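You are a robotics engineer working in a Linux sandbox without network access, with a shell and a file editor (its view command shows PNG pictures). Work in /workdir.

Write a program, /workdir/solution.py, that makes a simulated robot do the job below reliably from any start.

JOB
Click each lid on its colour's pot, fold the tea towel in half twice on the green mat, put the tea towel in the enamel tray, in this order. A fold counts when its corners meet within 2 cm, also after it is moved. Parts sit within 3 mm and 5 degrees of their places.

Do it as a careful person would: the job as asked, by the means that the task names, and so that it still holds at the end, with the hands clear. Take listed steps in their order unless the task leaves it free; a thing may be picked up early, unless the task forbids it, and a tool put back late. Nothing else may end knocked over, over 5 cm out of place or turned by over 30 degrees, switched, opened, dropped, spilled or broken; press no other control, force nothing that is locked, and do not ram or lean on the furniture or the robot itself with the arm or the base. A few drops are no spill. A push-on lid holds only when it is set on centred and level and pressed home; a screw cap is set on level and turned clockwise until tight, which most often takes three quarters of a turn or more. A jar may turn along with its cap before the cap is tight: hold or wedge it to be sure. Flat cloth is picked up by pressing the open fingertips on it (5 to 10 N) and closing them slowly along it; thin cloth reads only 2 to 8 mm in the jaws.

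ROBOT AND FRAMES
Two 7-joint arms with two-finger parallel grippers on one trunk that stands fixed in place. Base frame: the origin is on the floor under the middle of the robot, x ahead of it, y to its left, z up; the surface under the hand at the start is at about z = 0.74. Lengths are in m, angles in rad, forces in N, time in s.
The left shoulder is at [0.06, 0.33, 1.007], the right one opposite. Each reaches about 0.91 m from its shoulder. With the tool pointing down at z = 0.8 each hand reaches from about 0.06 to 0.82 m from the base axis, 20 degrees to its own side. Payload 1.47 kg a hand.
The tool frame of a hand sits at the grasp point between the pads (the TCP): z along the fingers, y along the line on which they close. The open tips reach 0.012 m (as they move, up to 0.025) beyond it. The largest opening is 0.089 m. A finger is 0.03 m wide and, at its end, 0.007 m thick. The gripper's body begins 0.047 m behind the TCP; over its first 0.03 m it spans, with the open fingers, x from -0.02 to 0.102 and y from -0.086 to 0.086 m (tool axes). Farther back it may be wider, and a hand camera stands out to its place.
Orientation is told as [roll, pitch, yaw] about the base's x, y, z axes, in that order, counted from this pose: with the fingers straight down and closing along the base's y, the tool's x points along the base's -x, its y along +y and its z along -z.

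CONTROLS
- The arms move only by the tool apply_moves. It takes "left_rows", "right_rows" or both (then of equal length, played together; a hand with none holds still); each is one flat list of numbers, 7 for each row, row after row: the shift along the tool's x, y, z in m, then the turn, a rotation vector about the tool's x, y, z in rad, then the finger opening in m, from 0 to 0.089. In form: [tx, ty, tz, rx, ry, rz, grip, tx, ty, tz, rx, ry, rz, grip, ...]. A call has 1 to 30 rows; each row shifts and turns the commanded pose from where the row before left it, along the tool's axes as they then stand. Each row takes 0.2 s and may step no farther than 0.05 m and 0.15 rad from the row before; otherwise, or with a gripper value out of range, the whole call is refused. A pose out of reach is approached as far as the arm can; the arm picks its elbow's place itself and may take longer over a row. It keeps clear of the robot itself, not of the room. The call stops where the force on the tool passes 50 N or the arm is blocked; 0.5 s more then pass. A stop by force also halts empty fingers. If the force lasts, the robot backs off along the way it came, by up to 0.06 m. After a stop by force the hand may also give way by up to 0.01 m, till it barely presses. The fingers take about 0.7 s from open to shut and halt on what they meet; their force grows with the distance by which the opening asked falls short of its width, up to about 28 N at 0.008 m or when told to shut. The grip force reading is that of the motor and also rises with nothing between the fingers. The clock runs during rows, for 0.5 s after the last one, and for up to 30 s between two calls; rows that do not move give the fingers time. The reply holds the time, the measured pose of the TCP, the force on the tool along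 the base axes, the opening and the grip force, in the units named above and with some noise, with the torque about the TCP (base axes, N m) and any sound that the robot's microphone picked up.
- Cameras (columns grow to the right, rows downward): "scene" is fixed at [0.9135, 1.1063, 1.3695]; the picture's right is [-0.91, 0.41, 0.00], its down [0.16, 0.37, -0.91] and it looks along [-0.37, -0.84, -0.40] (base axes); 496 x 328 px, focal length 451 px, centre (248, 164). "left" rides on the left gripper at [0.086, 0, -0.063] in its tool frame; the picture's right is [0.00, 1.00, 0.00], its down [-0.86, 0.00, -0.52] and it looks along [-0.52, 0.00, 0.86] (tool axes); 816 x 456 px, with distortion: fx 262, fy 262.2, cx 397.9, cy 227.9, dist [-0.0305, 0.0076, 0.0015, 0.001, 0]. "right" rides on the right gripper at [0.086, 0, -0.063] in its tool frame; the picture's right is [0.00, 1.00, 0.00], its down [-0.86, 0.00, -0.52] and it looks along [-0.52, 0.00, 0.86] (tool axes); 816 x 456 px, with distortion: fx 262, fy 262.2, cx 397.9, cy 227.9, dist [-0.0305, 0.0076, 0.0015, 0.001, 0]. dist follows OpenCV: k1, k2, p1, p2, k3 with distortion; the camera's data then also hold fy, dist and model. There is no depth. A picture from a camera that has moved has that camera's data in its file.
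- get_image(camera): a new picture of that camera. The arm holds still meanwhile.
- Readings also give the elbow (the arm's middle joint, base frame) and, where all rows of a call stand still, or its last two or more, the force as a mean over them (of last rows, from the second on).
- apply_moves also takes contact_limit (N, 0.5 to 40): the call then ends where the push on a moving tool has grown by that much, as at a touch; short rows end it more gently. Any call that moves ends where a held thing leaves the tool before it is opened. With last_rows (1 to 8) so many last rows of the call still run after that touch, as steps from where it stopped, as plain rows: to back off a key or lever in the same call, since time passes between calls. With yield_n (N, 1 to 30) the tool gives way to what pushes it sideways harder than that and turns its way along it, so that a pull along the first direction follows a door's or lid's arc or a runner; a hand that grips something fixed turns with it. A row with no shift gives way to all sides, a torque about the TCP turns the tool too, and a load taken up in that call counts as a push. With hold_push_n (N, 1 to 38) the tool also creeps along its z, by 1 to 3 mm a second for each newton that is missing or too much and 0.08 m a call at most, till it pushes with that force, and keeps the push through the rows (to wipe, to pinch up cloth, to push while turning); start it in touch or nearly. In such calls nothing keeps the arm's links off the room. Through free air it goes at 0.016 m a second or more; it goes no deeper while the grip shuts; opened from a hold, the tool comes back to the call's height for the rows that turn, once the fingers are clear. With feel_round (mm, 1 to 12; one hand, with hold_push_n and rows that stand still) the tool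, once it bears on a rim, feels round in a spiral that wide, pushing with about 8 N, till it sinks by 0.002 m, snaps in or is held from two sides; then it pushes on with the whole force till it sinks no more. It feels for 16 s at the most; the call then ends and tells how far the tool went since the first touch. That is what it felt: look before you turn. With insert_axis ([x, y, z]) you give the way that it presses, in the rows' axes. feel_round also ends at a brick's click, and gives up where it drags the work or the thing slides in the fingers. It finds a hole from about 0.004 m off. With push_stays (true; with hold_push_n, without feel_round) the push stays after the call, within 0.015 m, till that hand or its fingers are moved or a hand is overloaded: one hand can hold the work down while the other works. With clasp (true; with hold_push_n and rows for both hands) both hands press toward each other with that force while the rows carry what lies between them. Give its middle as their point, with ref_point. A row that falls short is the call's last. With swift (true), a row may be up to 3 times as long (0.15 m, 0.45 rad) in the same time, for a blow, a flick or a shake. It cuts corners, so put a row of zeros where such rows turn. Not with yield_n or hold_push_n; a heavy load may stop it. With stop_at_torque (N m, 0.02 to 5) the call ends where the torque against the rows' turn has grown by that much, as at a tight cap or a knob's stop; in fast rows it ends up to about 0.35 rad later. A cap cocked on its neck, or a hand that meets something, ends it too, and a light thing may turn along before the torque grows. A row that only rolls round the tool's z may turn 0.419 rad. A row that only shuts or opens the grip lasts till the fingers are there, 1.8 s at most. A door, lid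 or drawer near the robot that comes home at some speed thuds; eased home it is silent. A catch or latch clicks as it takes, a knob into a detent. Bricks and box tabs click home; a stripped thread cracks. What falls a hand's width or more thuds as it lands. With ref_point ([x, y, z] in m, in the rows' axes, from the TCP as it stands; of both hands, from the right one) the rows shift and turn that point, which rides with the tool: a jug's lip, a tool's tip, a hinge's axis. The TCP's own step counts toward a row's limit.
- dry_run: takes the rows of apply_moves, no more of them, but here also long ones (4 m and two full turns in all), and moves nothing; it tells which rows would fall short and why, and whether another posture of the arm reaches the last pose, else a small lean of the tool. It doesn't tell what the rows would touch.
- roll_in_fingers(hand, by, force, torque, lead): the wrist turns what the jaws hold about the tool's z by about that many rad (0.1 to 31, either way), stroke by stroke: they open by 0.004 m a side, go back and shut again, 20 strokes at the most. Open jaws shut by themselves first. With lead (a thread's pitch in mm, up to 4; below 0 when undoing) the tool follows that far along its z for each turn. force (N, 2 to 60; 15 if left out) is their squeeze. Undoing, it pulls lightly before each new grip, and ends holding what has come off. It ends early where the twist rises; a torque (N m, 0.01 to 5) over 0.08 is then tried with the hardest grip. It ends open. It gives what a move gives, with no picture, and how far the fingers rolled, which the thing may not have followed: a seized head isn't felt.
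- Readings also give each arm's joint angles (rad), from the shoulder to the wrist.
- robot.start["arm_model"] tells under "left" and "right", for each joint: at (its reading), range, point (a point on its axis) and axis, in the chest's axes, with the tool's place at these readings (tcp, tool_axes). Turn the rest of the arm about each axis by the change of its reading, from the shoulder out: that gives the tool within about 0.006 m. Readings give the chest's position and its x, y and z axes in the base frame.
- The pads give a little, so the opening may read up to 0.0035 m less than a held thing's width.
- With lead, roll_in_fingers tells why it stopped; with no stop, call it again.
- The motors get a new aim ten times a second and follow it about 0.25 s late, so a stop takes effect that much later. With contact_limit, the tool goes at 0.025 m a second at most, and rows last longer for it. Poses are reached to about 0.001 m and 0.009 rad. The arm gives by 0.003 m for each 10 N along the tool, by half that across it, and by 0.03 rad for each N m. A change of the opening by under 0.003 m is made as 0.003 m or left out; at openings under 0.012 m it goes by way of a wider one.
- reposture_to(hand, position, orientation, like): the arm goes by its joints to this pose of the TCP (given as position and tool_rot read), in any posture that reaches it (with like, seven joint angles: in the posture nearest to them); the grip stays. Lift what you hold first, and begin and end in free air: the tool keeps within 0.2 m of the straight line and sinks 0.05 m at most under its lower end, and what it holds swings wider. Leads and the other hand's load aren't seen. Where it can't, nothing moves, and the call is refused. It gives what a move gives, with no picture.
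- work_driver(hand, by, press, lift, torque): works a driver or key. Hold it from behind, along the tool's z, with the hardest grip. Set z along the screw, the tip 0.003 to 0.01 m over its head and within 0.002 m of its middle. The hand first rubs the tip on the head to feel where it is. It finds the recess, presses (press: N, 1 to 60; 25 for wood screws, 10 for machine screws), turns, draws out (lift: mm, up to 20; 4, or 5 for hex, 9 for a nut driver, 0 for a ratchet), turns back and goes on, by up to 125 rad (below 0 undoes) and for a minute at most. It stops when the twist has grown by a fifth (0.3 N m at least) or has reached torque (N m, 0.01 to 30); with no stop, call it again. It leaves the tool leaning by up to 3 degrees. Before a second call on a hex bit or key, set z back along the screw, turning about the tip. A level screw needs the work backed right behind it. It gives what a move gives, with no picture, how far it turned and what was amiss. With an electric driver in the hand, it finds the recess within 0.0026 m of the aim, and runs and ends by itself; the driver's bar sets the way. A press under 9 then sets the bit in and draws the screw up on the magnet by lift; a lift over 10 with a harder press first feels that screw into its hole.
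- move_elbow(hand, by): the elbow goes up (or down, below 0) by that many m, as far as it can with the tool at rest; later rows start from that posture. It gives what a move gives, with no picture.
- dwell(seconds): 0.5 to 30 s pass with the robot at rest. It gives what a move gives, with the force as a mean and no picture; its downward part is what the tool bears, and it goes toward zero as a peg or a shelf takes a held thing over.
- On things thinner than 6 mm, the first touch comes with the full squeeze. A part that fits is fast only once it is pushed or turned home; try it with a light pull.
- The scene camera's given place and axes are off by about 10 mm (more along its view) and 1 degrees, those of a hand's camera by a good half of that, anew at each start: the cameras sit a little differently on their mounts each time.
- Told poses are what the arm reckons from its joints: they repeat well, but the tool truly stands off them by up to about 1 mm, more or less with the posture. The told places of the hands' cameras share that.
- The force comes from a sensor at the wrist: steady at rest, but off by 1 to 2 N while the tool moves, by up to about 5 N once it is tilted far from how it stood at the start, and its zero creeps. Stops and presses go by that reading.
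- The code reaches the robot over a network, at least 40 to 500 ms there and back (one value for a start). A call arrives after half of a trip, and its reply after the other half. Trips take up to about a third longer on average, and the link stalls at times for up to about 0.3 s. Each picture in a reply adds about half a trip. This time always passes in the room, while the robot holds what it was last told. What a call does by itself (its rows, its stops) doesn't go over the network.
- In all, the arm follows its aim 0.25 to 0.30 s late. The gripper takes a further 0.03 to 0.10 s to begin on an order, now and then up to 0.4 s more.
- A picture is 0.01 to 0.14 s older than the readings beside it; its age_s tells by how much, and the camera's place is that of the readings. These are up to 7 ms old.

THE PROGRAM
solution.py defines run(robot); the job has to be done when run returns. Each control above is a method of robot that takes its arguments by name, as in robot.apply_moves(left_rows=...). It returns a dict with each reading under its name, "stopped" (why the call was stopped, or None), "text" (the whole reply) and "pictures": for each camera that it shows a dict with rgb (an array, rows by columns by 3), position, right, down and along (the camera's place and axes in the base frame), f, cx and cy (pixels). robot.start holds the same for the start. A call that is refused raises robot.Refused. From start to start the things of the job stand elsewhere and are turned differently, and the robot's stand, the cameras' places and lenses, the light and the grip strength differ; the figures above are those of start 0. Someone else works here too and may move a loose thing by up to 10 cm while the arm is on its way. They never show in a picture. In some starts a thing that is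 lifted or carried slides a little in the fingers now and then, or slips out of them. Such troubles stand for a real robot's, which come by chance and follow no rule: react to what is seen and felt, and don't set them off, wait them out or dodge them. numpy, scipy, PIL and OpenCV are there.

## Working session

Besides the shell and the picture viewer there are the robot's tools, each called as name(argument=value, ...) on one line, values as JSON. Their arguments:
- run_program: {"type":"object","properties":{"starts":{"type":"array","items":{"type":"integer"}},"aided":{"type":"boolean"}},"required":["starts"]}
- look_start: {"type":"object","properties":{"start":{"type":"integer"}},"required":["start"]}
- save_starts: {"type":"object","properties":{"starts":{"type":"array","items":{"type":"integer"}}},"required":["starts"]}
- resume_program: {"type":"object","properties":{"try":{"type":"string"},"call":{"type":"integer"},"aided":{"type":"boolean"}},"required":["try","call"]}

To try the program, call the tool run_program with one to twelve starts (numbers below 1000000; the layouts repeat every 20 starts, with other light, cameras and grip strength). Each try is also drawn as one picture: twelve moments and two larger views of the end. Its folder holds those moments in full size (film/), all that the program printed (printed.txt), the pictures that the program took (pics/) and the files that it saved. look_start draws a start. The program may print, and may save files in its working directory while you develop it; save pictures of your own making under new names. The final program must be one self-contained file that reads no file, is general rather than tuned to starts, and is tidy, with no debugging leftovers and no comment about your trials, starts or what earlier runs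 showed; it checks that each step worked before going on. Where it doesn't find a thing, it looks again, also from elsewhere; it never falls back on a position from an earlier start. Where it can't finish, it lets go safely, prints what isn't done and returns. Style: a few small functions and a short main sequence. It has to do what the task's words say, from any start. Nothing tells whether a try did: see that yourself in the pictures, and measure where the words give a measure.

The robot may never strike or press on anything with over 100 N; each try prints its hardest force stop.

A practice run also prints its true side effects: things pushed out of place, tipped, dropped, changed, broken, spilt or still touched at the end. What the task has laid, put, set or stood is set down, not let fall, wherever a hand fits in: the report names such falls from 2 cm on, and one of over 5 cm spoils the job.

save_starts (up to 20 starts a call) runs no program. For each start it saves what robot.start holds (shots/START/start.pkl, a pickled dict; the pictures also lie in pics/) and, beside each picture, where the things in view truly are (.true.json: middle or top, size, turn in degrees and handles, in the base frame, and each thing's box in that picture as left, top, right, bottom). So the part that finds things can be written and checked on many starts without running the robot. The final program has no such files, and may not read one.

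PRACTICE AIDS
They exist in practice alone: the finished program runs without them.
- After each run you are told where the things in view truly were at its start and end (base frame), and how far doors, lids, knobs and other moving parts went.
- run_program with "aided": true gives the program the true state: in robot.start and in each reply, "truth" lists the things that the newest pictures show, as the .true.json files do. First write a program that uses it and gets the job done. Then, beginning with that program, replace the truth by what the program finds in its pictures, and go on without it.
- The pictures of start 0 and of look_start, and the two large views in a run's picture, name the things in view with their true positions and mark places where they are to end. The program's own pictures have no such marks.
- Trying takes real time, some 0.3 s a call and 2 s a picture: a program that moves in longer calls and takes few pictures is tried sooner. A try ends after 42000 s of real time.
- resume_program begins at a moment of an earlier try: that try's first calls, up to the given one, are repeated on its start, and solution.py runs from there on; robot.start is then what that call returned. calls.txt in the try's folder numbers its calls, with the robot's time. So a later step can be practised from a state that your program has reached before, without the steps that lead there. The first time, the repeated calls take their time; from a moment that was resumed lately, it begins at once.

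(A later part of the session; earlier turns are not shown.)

```bash
cd /workdir; cat src/0_*.py src/1_*.py src/2_*.py src/3_*.py
```

```text
"""Clicks the lids on their pots, folds the tea towel twice on the mat and lays it in the tray."""
from collections import namedtuple

import cv2
import numpy as np
from numpy.linalg import norm
from scipy.optimize import least_squares, linear_sum_assignment
from scipy.spatial.transform import Rotation as Rot

PI = np.pi
TABLE = 0.74
MAT_HALF = np.array([0.25, 0.32])
SIDE = {'left': 1, 'right': -1}
HANDS = tuple(SIDE)
OPEN = 0.089
LEFTWARD = np.array([0.0, 1.0])


class Unfinished(Exception):
    """A step that could not be done."""


def unit(v):
    v = np.asarray(v, float)
    return v / np.maximum(norm(v, axis=-1, keepdims=True), 1e-9)


def heading(v):
    return np.arctan2(v[1], v[0])


def towards(angle):
    return np.array([np.cos(angle), np.sin(angle)])


def across(v):
    return np.array([-v[1], v[0]])


def frame(along):
    return np.c_[along, across(along)]


def bell(error, width):
    return np.exp(-(error / width) ** 2)


# ---------------------------------------------------------------- arms
# A pose is [x, y, z, yaw, lean x, lean y]; the lean swings the fingertips out from straight down.

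def tool_axes(yaw, lean):
    turn = Rot.from_rotvec([lean[1], -lean[0], 0]) * Rot.from_rotvec([0, 0, yaw])
    return turn.as_matrix() @ np.diag([-1.0, 1.0, -1.0])


def from_shoulder(hand, xy):
    return np.asarray(xy[:2]) - [0.06, 0.33 * SIDE[hand]]


def needed_lean(hand, xy, z, way=None):
    """The least lean, outward or else along the line 'way', with which the hand reaches this point."""
    out = from_shoulder(hand, xy)
    way = unit(out) if way is None or abs(way @ unit(out)) < 0.4 else way * np.sign(way @ out)
    for lean in np.arange(0, 1.5, 0.02):
        axis = np.r_[way * np.sin(lean), -np.cos(lean)]
        wrist = np.r_[out, z - 1.007] - 0.247 * axis
        if np.hypot(norm(np.cross(wrist, axis)) - 0.076, wrist @ axis) < 0.635:
            break
    return way * lean


def at(hand, xy, z, yaw, lean=None):
    """The pose whose fingertips stand where those of an upright tool at (xy, z) would."""
    lean = needed_lean(hand, xy, z) if lean is None else lean
    return np.r_[np.r_[xy[:2], z] - 0.024 * (tool_axes(yaw, lean)[:, 2] + [0, 0, 1]), yaw, lean]


def touching(hand, xy, z, yaw, onward=(0, 0)):
    """Like 'at', but with both fingertips level and their lowest edges on the spot, even farther onward."""
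    lean = needed_lean(hand, xy + onward, z, towards(yaw))
    edge = 0.015 * lean / max(norm(lean), 0.1)
    return at(hand, xy + edge, z + 0.015 * np.sin(norm(lean)), yaw, lean)


def fingertips(point, yaw, lean, gap=0.005):
    """The pose that has the middle between the fingertips at this point."""
    return np.r_[point - (0.024 - 0.0115 * (gap / 0.085) ** 3) * tool_axes(yaw, lean)[:, 2], yaw, lean]


def camera_over(xy, height, yaw, tip=0.35):
    """The pose that puts the hand's camera that high above a point of the table."""
    lean = -towards(yaw) * tip
    return np.r_[np.r_[xy, TABLE + height] - tool_axes(yaw, lean) @ [0.086, 0, -0.063], yaw, lean]


def parked(hand):
    return at(hand, (0.35, 0.47 * SIDE[hand]), 1.05, SIDE[hand] * PI)


def yaw_closing_along(hand, angle, xy, later_turn=0.0):
    """The yaw that closes the jaws along this angle and leaves the wrist most room."""
    easiest = heading(from_shoulder(hand, xy)) / 2 + SIDE[hand] * PI - later_turn / 2
    return easiest + (angle - easiest) % PI - PI / 2


def row(a, b, grip):
    first, second = tool_axes(a[3], a[4:]), tool_axes(b[3], b[4:])
    return [*(first.T @ (b[:3] - a[:3])), *Rot.from_matrix(first.T @ second).as_rotvec(), grip]


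class Rig:
    """The robot, its latest readings and what is known of the cameras and the table."""

    def __init__(self, robot):
        self.robot, self.last = robot, robot.start
        self.grip = {hand: OPEN for hand in HANDS}
        self.mount = {hand: np.zeros(6) for hand in HANDS}
        self.cast = {hand: np.zeros(2) for hand in HANDS}
        self.mat = None         # its middle
        self.edge = None        # the y of the table's right edge
        self.snaps = 0          # how many the microphone has picked up
        self.free_edge = -1     # the towel's edge that was laid down first: -1 near, 1 far

    def pose(self, hand):
        turn = Rot.from_euler('xyz', self.last[hand + '_tool_rot'])
        place, along = self.last[hand + '_position'], turn.apply([0, 0, -1])
        lean = unit(along[:2]) * np.arctan2(norm(along[:2]), -along[2])
        yaw = heading((Rot.from_rotvec([-lean[1], lean[0], 0]) * turn).apply([1, 0, 0]))
        wrist = heading(from_shoulder(hand, place)) + SIDE[hand] * (PI + self.last[hand + '_joint angles'][6])
        return np.r_[place, yaw + 2 * PI * np.round((wrist - yaw) / (2 * PI)), lean]

    def nudged(self, hand, x=0.0, y=0.0, z=0.0):
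        """The pose that has the fingertips so far from where they are."""
        pose = self.pose(hand)
        place = pose[:3] + 0.024 * (tool_axes(pose[3], pose[4:])[:, 2] + [0, 0, 1]) + [x, y, z]
        return at(hand, place, place[2], pose[3])

    def gap(self, hand):
        return self.last[hand + '_finger_gap']

    def holds(self, *hands):
        return all(self.grip[hand] < 0.01 and 0.0004 < self.gap(hand) < 0.018 for hand in hands)

    def play(self, rows, **options):
        """Plays rows for one or both hands; tells whether all of them ran."""
        for k in range(0, max(map(len, rows.values())), 30):
            flat = {hand + '_rows': np.ravel(rows[hand][k:k + 30]).tolist() for hand in rows}
            self.last = self.robot.apply_moves(**flat, **options)
            self.snaps += 'snap' in self.last['text'].partition('heard:')[2]
            if self.last['stopped'] or 'out of reach' in self.last['text']:
                return False
        return True

    def go(self, ways, grip=None, step=0.048, swift=False, **options):
        """Moves hands through poses ({hand: [pose, ...]}), in step with each other."""
        stride, turn = (0.12, 0.38) if swift else (step, 0.138)
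        if grip is not None:
            self.grip.update(dict.fromkeys(ways, grip))
        paths = {hand: [self.pose(hand)] for hand in ways}
        for aims in zip(*ways.values()):
            legs = [aim - paths[hand][-1] for hand, aim in zip(ways, aims)]
            count = int(max(max(norm(leg[:3]) / stride, norm(leg[3:]) / turn) for leg in legs)) + 1
            for hand, aim in zip(ways, aims):
                paths[hand] += list(np.linspace(paths[hand][-1], aim, count + 1)[1:])
        rows = {hand: [row(a, b, self.grip[hand]) for a, b in zip(path, path[1:])] for hand, path in paths.items()}
        done = self.play(rows, **options, **({'swift': True} if swift else {}))
        if 'left the tool' in (self.last['stopped'] or '') and swift:     # open fingers came off what they pressed
            passed = np.argmin(sum(norm(np.array(paths[hand]) - self.pose(hand), axis=1) for hand in ways))
            return self.go({hand: path[passed + 1:] or path[-1:] for hand, path in paths.items()}, swift=True)
        return done

    def fingers(self, hands, gaps):
        self.grip.update(dict.fromkeys(hands, gaps[-1]))
        return self.play({hand: [[0] * 6 + [gap] for gap in gaps] for hand in hands})

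    def view(self, hand):
        return View(self.robot.get_image(camera=hand)['pictures'][hand], self.mount[hand], self.cast[hand])


# ---------------------------------------------------------------- cameras

MAT_TINT = np.array([-0.44, -0.17])     # log(red / green), log(blue / green) under white light
CELL = 0.002                            # the grain of plans drawn from pictures
Box = namedtuple('Box', 'middle along length width')


class View:
    """A hand camera's picture and geometry; mount (shift, turn) and cast are the camera's errors."""

    def __init__(self, picture, mount, cast):
        self.rgb = picture['rgb']
        self.lens = np.array([[picture['f'], 0, picture['cx']], [0, picture['fy'], picture['cy']], [0, 0, 1.0]])
        self.dist = np.array(picture['dist'], float)
        self.told_axes = Rot.from_matrix(np.array([picture[k] for k in ('right', 'down', 'along')]).T).as_matrix()
        self.told_place = np.array(picture['position'], float)
        self.correct(mount)
        smooth = cv2.GaussianBlur(self.rgb.astype(np.float32), (0, 0), 0.8)
        self.light = smooth[..., 1]
        self.overlit_yellow = (self.light > 232) & (smooth[..., 0] < 1.04 * self.light) & (smooth[..., 2] < 0.91 * self.light)
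        self.tint = np.log((smooth[..., ::2] + 4) / (smooth[..., 1:2] + 4)) - cast
        red, blue = np.moveaxis(self.tint + cast, -1, 0)
        self.mat = biggest(closed((red < -0.2) & (blue < 0.15) & (blue - red > 0.12) & (self.light > 25), 1))
        self.mat_tints = (self.tint + cast)[self.mat]

    def correct(self, mount):
        self.place = self.told_place + self.told_axes @ mount[:3]
        self.axes = self.told_axes @ Rot.from_rotvec(mount[3:]).as_matrix()

    def pixel(self, points):
        local = (np.asarray(points, float) - self.place) @ self.axes
        x, y = np.moveaxis(np.clip(local[..., :2] / np.maximum(local[..., 2:], 1e-6), -2.2, 2.2), -1, 0)
        k1, k2, p1, p2, k3 = self.dist
        r2 = x * x + y * y
        radial = 1 + r2 * (k1 + r2 * (k2 + r2 * k3))
        u = x * radial + 2 * p1 * x * y + p2 * (r2 + 2 * x * x)
        v = y * radial + p1 * (r2 + 2 * y * y) + 2 * p2 * x * y
        return np.stack([u, v], -1) * np.diag(self.lens)[:2] + self.lens[:2, 2]

    def rays(self, pixels):
        flat = cv2.undistortPoints(np.asarray(pixels, float).reshape(-1, 1, 2), self.lens, self.dist)[:, 0]
        return np.c_[flat, np.ones(len(flat))]

    def ground(self, rays, z):
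        way = rays @ self.axes.T
        return self.place[:2] + way[:, :2] * (z - self.place[2]) / np.minimum(way[:, 2:], -1e-3)

    def read(self, image, xy, z):
        """The values of an image (of this picture's shape) at points of a level plane."""
        pixels = self.pixel(np.concatenate([xy, np.full_like(xy[..., :1], z)], -1))
        return sample(image, pixels)


def sample(image, pixels):
    spots = np.asarray(pixels, np.float32).reshape(len(pixels), -1, 2)
    values = cv2.remap(image.astype(np.float32), spots, None, cv2.INTER_LINEAR)
    return values.reshape(pixels.shape[:-1] + image.shape[2:])


def grid(low, high, cell):
    return np.stack(np.meshgrid(*[np.arange(a, b, cell) for a, b in zip(low, high)], indexing='ij'), -1)


def morphed(mask, how, radius):
    ball = cv2.getStructuringElement(cv2.MORPH_ELLIPSE, (2 * radius + 1,) * 2)
    return cv2.morphologyEx(mask.astype(np.uint8), how, ball) > 0


def closed(mask, radius):
    return morphed(mask, cv2.MORPH_CLOSE, radius)


def opened(mask, radius):
    return morphed(mask, cv2.MORPH_OPEN, radius)


def biggest(mask):
    count, labels, stats, _ = cv2.connectedComponentsWithStats(mask.astype(np.uint8), connectivity=4)
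    return labels == 1 + np.argmax(stats[1:, 4]) if count > 1 else mask


def filled(mask):
    patches = cv2.findContours(mask.astype(np.uint8), cv2.RETR_EXTERNAL, cv2.CHAIN_APPROX_NONE)[0]
    return cv2.drawContours(mask.astype(np.uint8), patches, -1, 1, cv2.FILLED) > 0


def border(mask):
    """The (column, row) points round a mask's one patch."""
    found = cv2.findContours(mask.astype(np.uint8), cv2.RETR_EXTERNAL, cv2.CHAIN_APPROX_NONE)[0]
    return max(found, key=len)[:, 0].astype(float) if found else np.zeros((0, 2))


def area(outline):
    return cv2.contourArea(outline.astype(np.float32))


def long_axis(outline):
    """The direction (leftward) of the longer side of the least rectangle round an outline."""
    _, (a, b), turn = cv2.minAreaRect(outline.astype(np.float32))
    along = towards(np.radians(turn) + (PI / 2 if b > a else 0))
    return along * np.sign(along[1] or 1)


def softened(misfit):
    """Residuals for a least-squares fit that outliers hardly pull."""
    return np.sign(misfit) * np.sqrt(np.log1p(misfit ** 2))


def fit_box(outline, size=None):
    """The rectangle, of this size or of any, that an outline follows best; 'along' is its long axis, leftward."""
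    def misfit(x):
        local = (outline - x[:2]) @ frame(towards(x[2]))
        return softened((abs(local) - np.divide(size or x[3:], 2)).max(1) / 0.002)

    middle, sides, _ = cv2.minAreaRect(outline.astype(np.float32))
    x = least_squares(misfit, np.r_[middle, heading(long_axis(outline)), max(sides), min(sides)], x_scale=0.003).x
    return Box(x[:2], towards(x[2]), *(size or x[3:]))


def mat_edge(view):
    """Rays to the points where the mat meets wood."""
    points = border(view.mat)
    if len(points) < 50:
        return np.zeros((0, 3))
    normal = unit(np.roll(points, -4, 0) - np.roll(points, 4, 0))[:, ::-1] * [-1, 1]
    steps = np.arange(-4, 5.01, 0.5)
    colours = sample(view.rgb, points[:, None] + steps[:, None] * normal[:, None])
    redness = colours[..., 0] - colours[..., 1]
    inner, outer = redness[:, :3].mean(1), redness[:, -3:].mean(1)
    share = np.clip((redness - inner[:, None]) / np.maximum(outer - inner, 1)[:, None], 0, 1)
    edge = points + (steps[-1] + 0.25 - 0.5 * share.sum(1))[:, None] * normal
    red, green, blue = (colours[:, -3:].mean(1) + 4).T
    half = np.array(view.mat.shape[::-1]) / 2
    good = (red > 1.12 * green) & (green > 1.15 * blue) & (outer - inner > 25) & (abs(points - half) < half - 7).all(1)
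    return view.rays(edge[good][::2]) if good.any() else np.zeros((0, 3))


def calibrate(rig, views):
    """Fits the mat's place and the cameras' errors to the mat as seen in [(hand, view), ...]."""
    edges = [mat_edge(view) for _, view in views]
    cells = grid((0, -1), (1.3, 0.7), 0.004)
    green = biggest(opened(np.max([view.read(view.mat, cells, TABLE) > 0.5 for _, view in views], 0), 3))
    if green.sum() < 5000:
        raise Unfinished('the green mat is not in sight')
    middle, _, turn = cv2.minAreaRect(cells[green].astype(np.float32))
    x = np.r_[np.zeros(12), middle, (np.radians(turn) + PI / 4) % (PI / 2) - PI / 4, 0, 0]
    spread = np.tile([0.005] * 3 + [0.01] * 3, 2)

    def cost(x, scale):
        misfit = []
        for (hand, view), rays in zip(views, edges):
            k = HANDS.index(hand)
            view.correct(x[6 * k:6 * k + 6])
            points = view.ground(rays, TABLE)
            off = (abs((points - x[12:14]) @ frame(towards(x[14]))) - MAT_HALF).max(1)
            distance = np.hypot(norm(points - view.place[:2], axis=1), view.place[2] - TABLE)
            misfit.append(off * 0.4 / distance - x[15 + k])
        return np.r_[0.5 * softened(np.concatenate(misfit) / scale), x[:12] / spread, x[15:] / 0.0003]

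    for scale in (0.01, 0.003, 0.001, 0.0005):
        x = least_squares(cost, x, x_scale=0.003, max_nfev=15, args=(scale,)).x
    rig.mount, rig.mat = {'left': x[:6], 'right': x[6:12]}, x[12:14]
    for hand in HANDS:
        rig.cast[hand] = np.median(np.concatenate([view.mat_tints for own, view in views if own == hand]), 0) - MAT_TINT


# ---------------------------------------------------------------- seeing the lids, the pots and the tray

TINTS = {'wood': (0.21, -0.31), 'mat': MAT_TINT, 'plain': (0, 0),
         'pink': (0.35, 0.2), 'green': (-0.5, -0.47), 'red': (0.8, -0.03)}
COLOURS = 'red', 'green', 'pink', 'white', 'black'
Round = namedtuple('Round', 'radius height z')      # z: the usual height of its middle
LID, POT = Round(0.021, 0.016, 0.757), Round(0.0175, 0.026, 0.776)
PITCH = 0.056                                       # from pot to pot in the rack
TRAY_SIZE, TRAY_FLOOR, TRAY_RIM = (0.3, 0.235), 0.753, 0.774
RING = towards(np.arange(96) * PI / 48).T


def yellow_mask(view):
    red, blue = np.moveaxis(view.tint, -1, 0)
    return opened((blue < -0.22) & (red > -0.12) & (red < -0.41 * blue) & (view.light > 20) | view.overlit_yellow, 1)


def colour_masks(view):
    """For each of TINTS and COLOURS, the pixels that show it."""
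    nearest = np.argmin([norm(view.tint - tint, axis=-1) for tint in TINTS.values()], 0)
    nearest[(view.light < 35) & (norm(view.tint, axis=-1) < 0.3)] = list(TINTS).index('plain')
    masks = {name: nearest == k for k, name in enumerate(TINTS)}
    return dict(masks, white=masks['plain'] & (view.light > 85), black=masks['plain'] & (view.light < 135))


def rims(pose, shape):
    """Points round both rims of a cylinder; its pose is [x, y, z, turn about x, turn about y]."""
    points = np.c_[np.r_[RING, RING] * shape.radius, np.repeat([0.5, -0.5], len(RING)) * shape.height]
    return Rot.from_rotvec([*pose[3:], 0]).apply(points) + pose[:3]


def outline_reach(view, own, behind, points, span):
    """Directions in the picture, and how far along each the thing near these points reaches."""
    ways, pixels = RING[::2], view.pixel(points)
    edge = pixels[np.argmax(pixels @ ways.T, 0)]
    steps = np.arange(-span - 2.5, span + 2.6, 0.5)
    lines = edge[:, None] + steps[:, None] * ways[:, None]
    colours = sample(view.rgb, lines)
    change = norm(colours[:, 6:-4] - colours[:, 4:-6], axis=2)
    rating = change * sample(own, lines)[:, :-10] * sample(behind, lines)[:, 10:]
    best = rating.argmax(1)[:, None]
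    weight = np.maximum(change - np.take_along_axis(change, best, 1) / 2, 0) * (abs(np.arange(change.shape[1]) - best) <= 3)
    reach = (edge * ways).sum(1) + weight @ steps[5:-5] / np.maximum(weight.sum(1), 1e-6)
    return ways[rating.max(1) > 5], reach[rating.max(1) > 5]


def fit_round(view, colour, shape, guess, spread):
    """The pose of a lid or pot near a guess, and the share of its outline that bears it out."""
    masks = colour_masks(view)
    own, behind = masks[colour], ~masks[colour] & ~masks['black']
    scaled = np.zeros(5)
    for span, scale in ((0.01, 2), (0.005, 1), (0.002, 0.5)):
        span = np.ceil(span * view.lens[0, 0] / norm(view.place - guess[:3]))
        ways, reach = outline_reach(view, own, behind, rims(guess + scaled * spread, shape), span)

        def misfit(x):
            return (view.pixel(rims(guess + x * spread, shape)) @ ways.T).max(0) - reach

        scaled = least_squares(lambda x: np.r_[softened(misfit(x) / scale), x], scaled, max_nfev=20).x
    return guess + scaled * spread, np.sum(abs(misfit(scaled)) < 1) / 48


def spot_scores(plans, shape):
    """For each colour and cell, how well a round thing of this shape explains the plans of all views."""
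    radius = norm(grid((-0.036, -0.036), (0.037, 0.037), CELL), axis=-1)
    inside, around = radius < shape.radius - 0.003, abs(radius - shape.radius - 0.01) < 0.004
    kernel = inside / inside.sum() - 1.3 * around / around.sum()
    return {colour: np.min([cv2.filter2D(plan[colour], -1, kernel) for plan in plans], 0) for colour in COLOURS}


def find_set(views, middle):
    """Where the pots and the loose lids are around this point, each as {colour: xy}."""
    cells = grid(middle - [0.2, 0.36], middle + [0.25, 0.36], CELL)
    masks = [colour_masks(view) for view in views]
    pots, lids = [spot_scores([{colour: view.read(mask[colour], cells, shape.z) for colour in COLOURS}
                               for view, mask in zip(views, masks)], shape) for shape in (POT, LID)]
    any_pot = np.max(list(pots.values()), 0).clip(0)

    def rack(angle):
        slots = np.round(np.outer(np.arange(-2, 3), towards(angle)) * PITCH / CELL).astype(int)
        total = sum(np.roll(any_pot, -slot, (0, 1)) for slot in slots)
        return total.max(), (slots + np.unravel_index(total.argmax(), total.shape)) % total.shape

    score, slots = max(map(rack, np.arange(0, PI, 0.015)), key=lambda found: found[0])
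    if score < 2:
        return {}, {}
    slots = tuple(slots.T)
    order = linear_sum_assignment([-pots[colour][slots] for colour in COLOURS])[1]
    loose = norm(cells[:, :, None] - cells[slots], axis=-1).min(-1) > 0.03
    lids = {colour: (score * loose).ravel() for colour, score in lids.items()}
    return (dict(zip(COLOURS, cells[slots][order])),
            {colour: cells.reshape(-1, 2)[score.argmax()] for colour, score in lids.items() if score.max() > 0.35})


def find_tray(view):
    """The box of the tray's rim, or None; the towel may lie in it or hang before it."""
    cells = grid(view.place[:2] - 0.35, view.place[:2] + 0.35, CELL)
    bright = view.read(colour_masks(view)['white'] | yellow_mask(view), cells, TRAY_RIM) > 0.5
    solid = opened(filled(closed(bright, 2)), 10)
    for patch in cv2.findContours(solid.astype(np.uint8), cv2.RETR_EXTERNAL, cv2.CHAIN_APPROX_NONE)[0]:
        outline = cells[patch[:, 0, 1], patch[:, 0, 0]]
        if abs(area(outline) / np.prod(TRAY_SIZE) - 1) < 0.2:
            tray = fit_box(outline)
            if norm(np.subtract(tray[2:], TRAY_SIZE)) < 0.02:
                return tray
    return None


def find_edge(view, mat):
    """The y at which the table's top ends on the right of the mat, or None."""
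    cells = grid((view.place[0] - 0.04, mat[1] - MAT_HALF[1] - 0.1), (view.place[0] + 0.12, mat[1] - MAT_HALF[1] - 0.008), 0.0005)
    wooden = view.read(colour_masks(view)['wood'], cells, TABLE).mean(0)[::-1] > 0.5
    return cells[0, -1 - wooden.argmin(), 1] if wooden[0] and not wooden.all() else None
```

```bash
cd /workdir; cat src/4_*.py src/5_*.py
```

```text
# ---------------------------------------------------------------- seeing the towel

LONG, SHORT = 0.433, 0.313      # the towel's edges
STRIPES = 0.038                 # how far its pairs of stripes run from the short edges
Tip = namedtuple('Tip', 'index place inward sharp clean long_edge on_top')


def towel_outline(view, middle, half, z, mat):
    """The towel's outline within a box, anticlockwise and evenly spaced; empty if it isn't there."""
    cells = grid(middle - half, middle + half, CELL)
    yellow = view.read(yellow_mask(view), cells, z) > 0.5
    not_mat = view.read((view.tint[..., 0] > -0.15) & (view.light > 12), cells, z) > 0.5
    on_mat = (abs(cells - mat) < MAT_HALF - 0.008).all(-1) & (cells[..., 1] < mat[1] + 0.28)
    body = biggest(closed(yellow, 6))
    nearby = morphed(body, cv2.MORPH_DILATE, 20)
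    mask = biggest(opened(closed(not_mat & np.where(on_mat, nearby, body) | body & yellow, 1), 1))
    if mask.sum() * CELL ** 2 < 0.005:
        return np.zeros((0, 2))
    points = cells[0, 0] + border(mask)[:, ::-1] * CELL
    points = (points + np.roll(points, 1, 0) + np.roll(points, -1, 0)) / 3
    run = np.cumsum(norm(points - np.roll(points, 1, 0), axis=1))
    points = np.stack([np.interp(np.arange(0, run[-1], CELL), run, p, period=run[-1]) for p in points.T], 1)
    return points if cv2.contourArea(points.astype(np.float32), True) > 0 else points[::-1]


def fit_line(points):
    """Middle, direction (first to last) and scatter of points along a line."""
    middle = points.mean(0)
    _, sizes, axes = np.linalg.svd(points - middle, full_matrices=False)
    return middle, axes[0] * np.sign(axes[0] @ (points[-1] - points[0])), sizes[1] / np.sqrt(len(points))


def striped(view, corner, short_edge, long_edge):
    """0 to 1: how clearly the stripes run beside this edge of a corner."""
    spots = grid((0.006, -0.03), (0.04, 0.031), CELL) + [0, STRIPES]
    redness = np.median(view.read(view.tint[..., 0], corner + spots @ [short_edge, long_edge], TABLE + 0.004), 0)
    return np.clip((redness[10:21].mean() - max(redness[:7].mean(), redness[-6:].mean())) / 0.08, 0, 1)


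def uncovered(view, corner, short_edge, long_edge):
    """0 to 1: how much of the stripes far from this corner shows, as no other flap lies on them."""
    spots = grid((0.01, -0.005), (0.27, 0.085), CELL)
    redness = view.read(view.tint[..., 0], corner + spots @ [short_edge, long_edge], TABLE + 0.004)
    marks = np.clip(redness - np.median(redness[:40]) - 0.05, 0, 0.1).sum(1)
    return np.clip(marks[-55:] / max(0.6 * marks[:40].mean(), 0.1), 0, 1).mean()


def tips(outline, view):
    """The points that jut out; 'clean' rates each as a true corner that lies flat."""
    def opening(span):
        ahead, behind = unit(np.roll(outline, -span, 0) - outline), unit(np.roll(outline, span, 0) - outline)
        return (heading(behind.T) - heading(ahead.T)) % (2 * PI), unit(ahead + behind)

    if not len(outline):
        return []
    jut, inward = 0.7 * opening(10)[0] + 0.3 * opening(25)[0], opening(15)[1]
    found = []
    for i in np.flatnonzero((jut < 2.55) & (jut == np.min([np.roll(jut, k) for k in range(-14, 15)], 0))):
        (p, a, scatter_a), (q, b, scatter_b) = [
            fit_line(np.take(outline, i + way * np.arange(4, 22), 0, mode='wrap')) for way in (1, -1)]
        square, corner = bell(a @ b, 0.35), outline[i]
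        if square > 0.1:
            corner = p + a * np.linalg.solve(np.c_[a, -b], q - p)[0]
            square *= bell(max(scatter_a, scatter_b), 0.0025) * bell(norm(corner - outline[i]), 0.015)
            marks = striped(view, corner, a, b), striped(view, corner, b, a)
            square *= abs(marks[0] - marks[1])
            a, b = (b, a) if marks[0] > marks[1] else (a, b)
        found.append(Tip(i, outline[i], inward[i], np.clip(2.55 - jut[i], 0, 1), square, a, uncovered(view, corner, b, a)))
    return found


def lies_beyond(outline, pair):
    """Whether the towel lies on the far side of the line between two tips."""
    return (outline.mean(0) - pair['left'].place) @ across(pair['right'].place - pair['left'].place) > 0


def best_pair(outline, found):
    """The tips for the two hands: the ends of a long edge if possible, else far-flung ones."""
    def rating(pair):
        left, right = pair['left'], pair['right']
        span, way = norm(right.place - left.place), unit(right.place - left.place)
        overreach = sum(max(norm(from_shoulder(hand, pinch_point(pair[hand]))) - 0.71, 0) for hand in HANDS)
        if span < 0.33 or overreach > 0.04 or way[1] > -0.3:
            return 0
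        between = np.roll(outline, -left.index, 0)[:(right.index - left.index) % len(outline)]
        straight = bell(np.percentile(abs((between - left.place) @ across(way)), 80), 0.02)
        pointing = [tip.clean * bell(norm(tip.long_edge - SIDE[hand] * way), 0.3) for hand, tip in pair.items()]
        on_top = max(min(1, 3 * share) * tip.on_top ** 2 for share, tip in zip(pointing, pair.values()))
        edge = (3 if lies_beyond(outline, pair) else 1.5) * sum(pointing) + 2 * straight + 4 * on_top
        return edge * bell(span - 0.42, 0.09) + 0.2 * (left.sharp + right.sharp) + 8 * (min(span, 0.5) - 0.38) - 20 * overreach

    pair = max(({'left': left, 'right': right} for left in found for right in found), key=rating, default=None)
    return pair if pair and rating(pair) > 0.3 else None


def pinch_point(tip, inset=0.024):
    return tip.place + inset * tip.inward


Sheet = namedtuple('Sheet', 'middle along length widths near far')


def as_sheet(outline):
    """The outline taken as a rectangle: 'along' is its long axis (leftward), and 'widths' and 'near'
    give its width and its near edge's points at even steps from the right end to the left."""
    along = long_axis(outline)
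    away = -across(along)
    s, t = outline @ along, outline @ away
    ends = np.percentile(s, [4, 96])
    stations = np.linspace(ends[0] + 0.025, ends[1] - 0.025, 21)
    near, far = np.array([[f(t[abs(s - k) < 0.003]) for k in stations] for f in (np.min, np.max)])
    middle = ends.mean() * along + np.median(near + far) / 2 * away
    edges = [np.outer(stations, along) + np.outer(edge, away) for edge in (near, far)]
    return Sheet(middle, along, ends[1] - ends[0], far - near, *edges)


def exit_point(outline, start, way):
    """Where the line from start along way leaves the outline."""
    close = abs((outline - start) @ across(way)) < 0.012
    reach = (outline[close] - start) @ way
    return start + way * np.median(reach[reach > reach.max() - 0.01])


def sheet_corners(outline):
    """The corners of a spread towel as {(hand, edge): (tip, inward, shortfall)}; edge is -1 near, 1 far.
    The shortfall is how far the tip stays inside the rectangle that the towel's edges mark."""
    box, found = fit_box(outline, (LONG, SHORT)), {}
    for hand in HANDS:
        for edge in (-1, 1):
            sideways, forward = SIDE[hand] * box.along, -edge * across(box.along)
            outward = unit(sideways + forward)
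            beyond = (outline - box.middle - sideways * LONG / 2 - forward * SHORT / 2) @ outward
            found[hand, edge] = outline[beyond > beyond.max() - 0.002].mean(0), -outward, -beyond.max()
    return found


def corner_close_up(view, near, inward):
    """A corner seen from close beside it: where its edges would meet, and how high its tip stands."""
    sideways = across(inward)
    edges = unit([inward + sideways, inward - sideways])
    spots = grid((-0.03, -0.03), (0.065, 0.065), 0.0005)
    cloth = spots[biggest(closed(view.read(yellow_mask(view), near + spots @ edges, TABLE + 0.002) > 0.5, 10))]
    beside = [cloth[(cloth[:, 1 - k] > 0.04) & (cloth[:, k] < 0.025), k] for k in (0, 1)]
    if min(map(len, beside)) < 200:
        return near, 0
    place = near + [np.percentile(band, 4) - 0.001 for band in beside] @ edges
    tip = near + cloth[cloth.sum(1) < cloth.sum(1).min() + 0.001].mean(0) @ edges
    return place, (view.place[2] - TABLE) * ((tip - place) @ sideways) / ((tip - view.place[:2]) @ sideways)


def end_of(box):
    return box.middle + box.along * box.length / 2


def top_layer_end(view, box, z):
    """Where a folded towel's top layer ends, toward its box's 'along', as told by the stripes."""
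    spots = end_of(box) + grid((0, -0.065), (0.1, 0.065), 0.001) @ frame(-box.along).T
    redness = np.median(view.read(view.tint[..., 0], spots, z), 1)
    stripes = 0.009 + 0.001 * np.convolve(redness, np.ones(19), 'valid').argmax()
    return end_of(box) + (STRIPES - stripes) * box.along


def folded(outline, length, give):
    """The box of a towel that is folded to half its width and to this length, within so much; else None."""
    if not len(outline):
        return None
    box = fit_box(outline)
    if abs(box.length - length) > 0.018 or abs(box.width - SHORT / 2) > 0.02:
        return None
    return box if abs(as_sheet(outline).widths - SHORT / 2).max() < give else None


# ---------------------------------------------------------------- first look, and the lids

LID_YAW = 1.5 * PI      # the camera then looks along the table, away from the light
UNDER_TCP = 0.0172      # how far below the TCP the middle of a held lid is
SEATED = 0.789          # the middle of a lid that sits on its pot


def survey(rig):
    """Finds the mat and calibrates both hand cameras on it."""
    views = [(hand, View(rig.robot.start['pictures'][hand], np.zeros(6), 0)) for hand in HANDS]

    def look(left, right):
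        rig.go({'left': [left], 'right': [right]}, swift=True)
        views.extend((hand, rig.view(hand)) for hand in HANDS)

    look(at('left', (0.4, 0.33), 1.1, PI, np.array([0.2, 0])), at('right', (0.45, -0.22), 1.15, -PI, np.array([0.35, 0])))
    calibrate(rig, views)
    look(at('left', rig.mat + [-0.18, 0.39], 0.95, PI / 2), camera_over(rig.mat + [-0.1, -0.05], 0.47, -PI / 2))
    look(camera_over(rig.mat + [-0.03, 0.28], 0.45, PI), camera_over(rig.mat + [-0.05, -0.12], 0.45, -PI))
    look(at('left', rig.mat + [-0.18, 0.57], 0.95, 1.5 * PI), camera_over(rig.mat + [-0.1, -0.1], 0.4, -1.5 * PI))
    calibrate(rig, views)


def look_down(rig, xy, height, yaw=LID_YAW, tip=0.45):
    """The left camera's view from that high above a point."""
    clear = rig.nudged('left', z=max(0, 0.85 - rig.pose('left')[2]))
    rig.go({'left': [clear, camera_over(xy, height, yaw, tip)]}, swift=True)
    return rig.view('left')


def look_for_set(rig, wanted):
    """The pots and the loose lids; looks from elsewhere too while a wanted lid isn't found."""
    for shift in ((-0.15, 0.49), (-0.1, 0.42), (-0.05, 0.58), (0.05, 0.4)):
        middle = rig.mat + shift
        pots, lids = find_set([look_down(rig, middle + [0, y], 0.36) for y in (0.1, -0.05)], middle)
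        if pots and all(colour in lids for colour in wanted):
            break
    if not pots:
        raise Unfinished('the pots are not in sight')
    return pots, lids


def look_closely(rig, colour, shape, xy):
    """The exact place of a lid or pot, seen from straight above; None if it is no longer there."""
    view = look_down(rig, xy, shape.z + 0.17 - TABLE, tip=0.25)
    pose, share = fit_round(view, colour, shape, np.r_[xy, shape.z, 0, 0], np.array([0.02, 0.02, 0.005, 0, 0]))
    return pose[:2] if share > 0.6 else None


def roomy_yaw(xy, lids, pots):
    """The yaw at which the open fingers round this lid keep clear of the other lids and the rack."""
    finger = grid((-0.015, 0.028), (0.016, 0.037), 0.005).reshape(-1, 2)

    def rating(yaw):
        points = xy + np.r_[finger, -finger] @ [towards(yaw), across(towards(yaw))]
        room = [norm(points - place, axis=1).min() - radius
                for places, radius in ((lids, LID.radius), (pots, 0.036)) for place in places]
        return min(*room, 0.007) - 0.001 * abs(yaw - LID_YAW)

    return max(LID_YAW + np.arange(-12, 4) * 0.2, key=rating)


def touch_down(rig, xy, z, force):
    """Lowers the left hand toward z until it meets something; gives the height that it reached."""
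    rig.go({'left': [at('left', xy, z, rig.pose('left')[3])]}, step=0.003, contact_limit=force)
    return rig.pose('left')[2]


def holds_lid(rig):
    return rig.grip['left'] < 2 * LID.radius and abs(rig.gap('left') - 0.043) < 0.005


def pick_lid(rig, colour, xy, yaw):
    """Picks up a lid; gives how far from the TCP the camera has it (toward the yaw, across), or None unless it is held level."""
    rig.go({'left': [at('left', xy, z, yaw) for z in (0.83, 0.797)]}, grip=0.056)
    if touch_down(rig, xy, TABLE + 0.018, 3) > 0.778:
        return None
    rig.go({'left': [at('left', xy, rig.pose('left')[2] + 0.0025, yaw)]})
    rig.fingers(['left'], [0.048, 0.03])
    ahead = (xy - rig.pose('left')[:2]) @ towards(yaw)
    rig.go({'left': [at('left', xy, 0.81, turn) for turn in (yaw, LID_YAW)]}, step=0.02)
    guess = np.r_[rig.pose('left')[:3] - [0, 0, UNDER_TCP], 0, 0]
    pose, share = fit_round(rig.view('left'), colour, LID, guess, np.array([0.004, 0.004, 0.003, 0.3, 0.3]))
    level = share > 0.25 and norm(pose[3:]) < 0.1 and norm((pose - guess)[:3]) < 0.007
    if holds_lid(rig) and level and rig.gap('left') < 0.0434:
        return np.array([ahead, (pose - guess)[:2] @ across(towards(LID_YAW))])
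    return None


def carry_lid(rig, xy, yaw, pots):
    """Carries the lid there, no higher than the pots on its way require."""
    start = rig.pose('left')
    path = np.linspace(start, at('left', xy, 0.8, yaw), int(norm(start[:2] - xy) / 0.025) + 2)
    path[:, 2] = [0.828 if min(norm(pose[:2] - pot) for pot in pots) < 0.075 else 0.81 for pose in path]
    return rig.go({'left': list(path)}) and holds_lid(rig)


def release_lid(rig):
    rig.fingers(['left'], [0.056])
    rig.go({'left': [rig.nudged('left', z=0.03)]}, step=0.02)


def set_lid_down(rig, xy, pots):
    """Sets the lid down flat, to be picked up anew."""
    if carry_lid(rig, xy, LID_YAW, pots):
        touch_down(rig, xy, TABLE + 0.02, 6)
    release_lid(rig)


def seat_lid(rig, xy):
    """Lowers the lid on to its pot, feeling round if it meets the rim; tells whether it sits."""
    rig.go({'left': [at('left', xy, 0.819, rig.pose('left')[3])]})
    if touch_down(rig, xy, SEATED + UNDER_TCP - 0.005, 4) > SEATED + UNDER_TCP + 0.003:
        rig.play({'left': [[0] * 6 + [rig.grip['left']]] * 3}, hold_push_n=10, feel_round=4)
    return abs(rig.pose('left')[2] - SEATED - UNDER_TCP) < 0.0035


def press_lid(rig, xy, snaps):
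    """Presses on the lid with the fingertips until it clicks; tells whether it did."""
    above = {'left': [at('left', xy, SEATED + 0.038, rig.pose('left')[3])]}
    rig.fingers(['left'], [0.02])
    rig.go(above)
    for force in (22, 38, 38):
        if rig.snaps == snaps:
            rig.play({'left': [[0] * 6 + [0.02]] * 8}, hold_push_n=force)
            rig.go(above)
    return rig.snaps > snaps


def fit_lid(rig, colour, pots, lids, flat_places):
    """One go at clicking a lid on its pot; one that isn't held level is set down flat instead."""
    pot = look_closely(rig, colour, POT, pots[colour])
    lid = None if pot is None else look_closely(rig, colour, LID, lids[colour])
    if lid is None:
        return False
    pots.update({other: place + pot - pots[colour] for other, place in pots.items()})
    others = [place for other, place in lids.items() if other != colour]
    offset = pick_lid(rig, colour, lid, roomy_yaw(lid, others, pots.values()))
    if offset is not None:
        flat_places.append(lid)
        yaw = LID_YAW + heading(long_axis(np.array(list(pots.values())))) - PI / 2
        aim, snaps = pot - frame(towards(yaw)) @ offset, rig.snaps
        if carry_lid(rig, aim, yaw, pots.values()) and (seat_lid(rig, aim) or rig.snaps > snaps):
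            release_lid(rig)
            return press_lid(rig, aim, snaps)
    if holds_lid(rig):
        free = [place for place in flat_places if all(norm(place - other) > 0.055 for other in others)]
        set_lid_down(rig, min(free, key=lambda place: norm(place - rig.pose('left')[:2])), pots.values())
    else:
        release_lid(rig)
    return False


def click_lids(rig):
    """Clicks each lid on its pot, the ones near the middle of the rack first."""
    due, flat_places = set(COLOURS), [rig.mat + [-0.17, 0.26], rig.mat + [-0.05, 0.26]]
    pots, lids = look_for_set(rig, due)
    for _ in range(25):
        middle = np.mean(list(pots.values()), 0)
        colour = min(due & set(lids), key=lambda name: norm(lids[name] - middle), default=None)
        if colour and fit_lid(rig, colour, pots, lids, flat_places):
            due.remove(colour)
            del lids[colour]
        else:
            pots, lids = look_for_set(rig, due)
        if not due & set(lids):
            break
    if due:
        raise Unfinished('no click from these lids: ' + ', '.join(sorted(due)))
```

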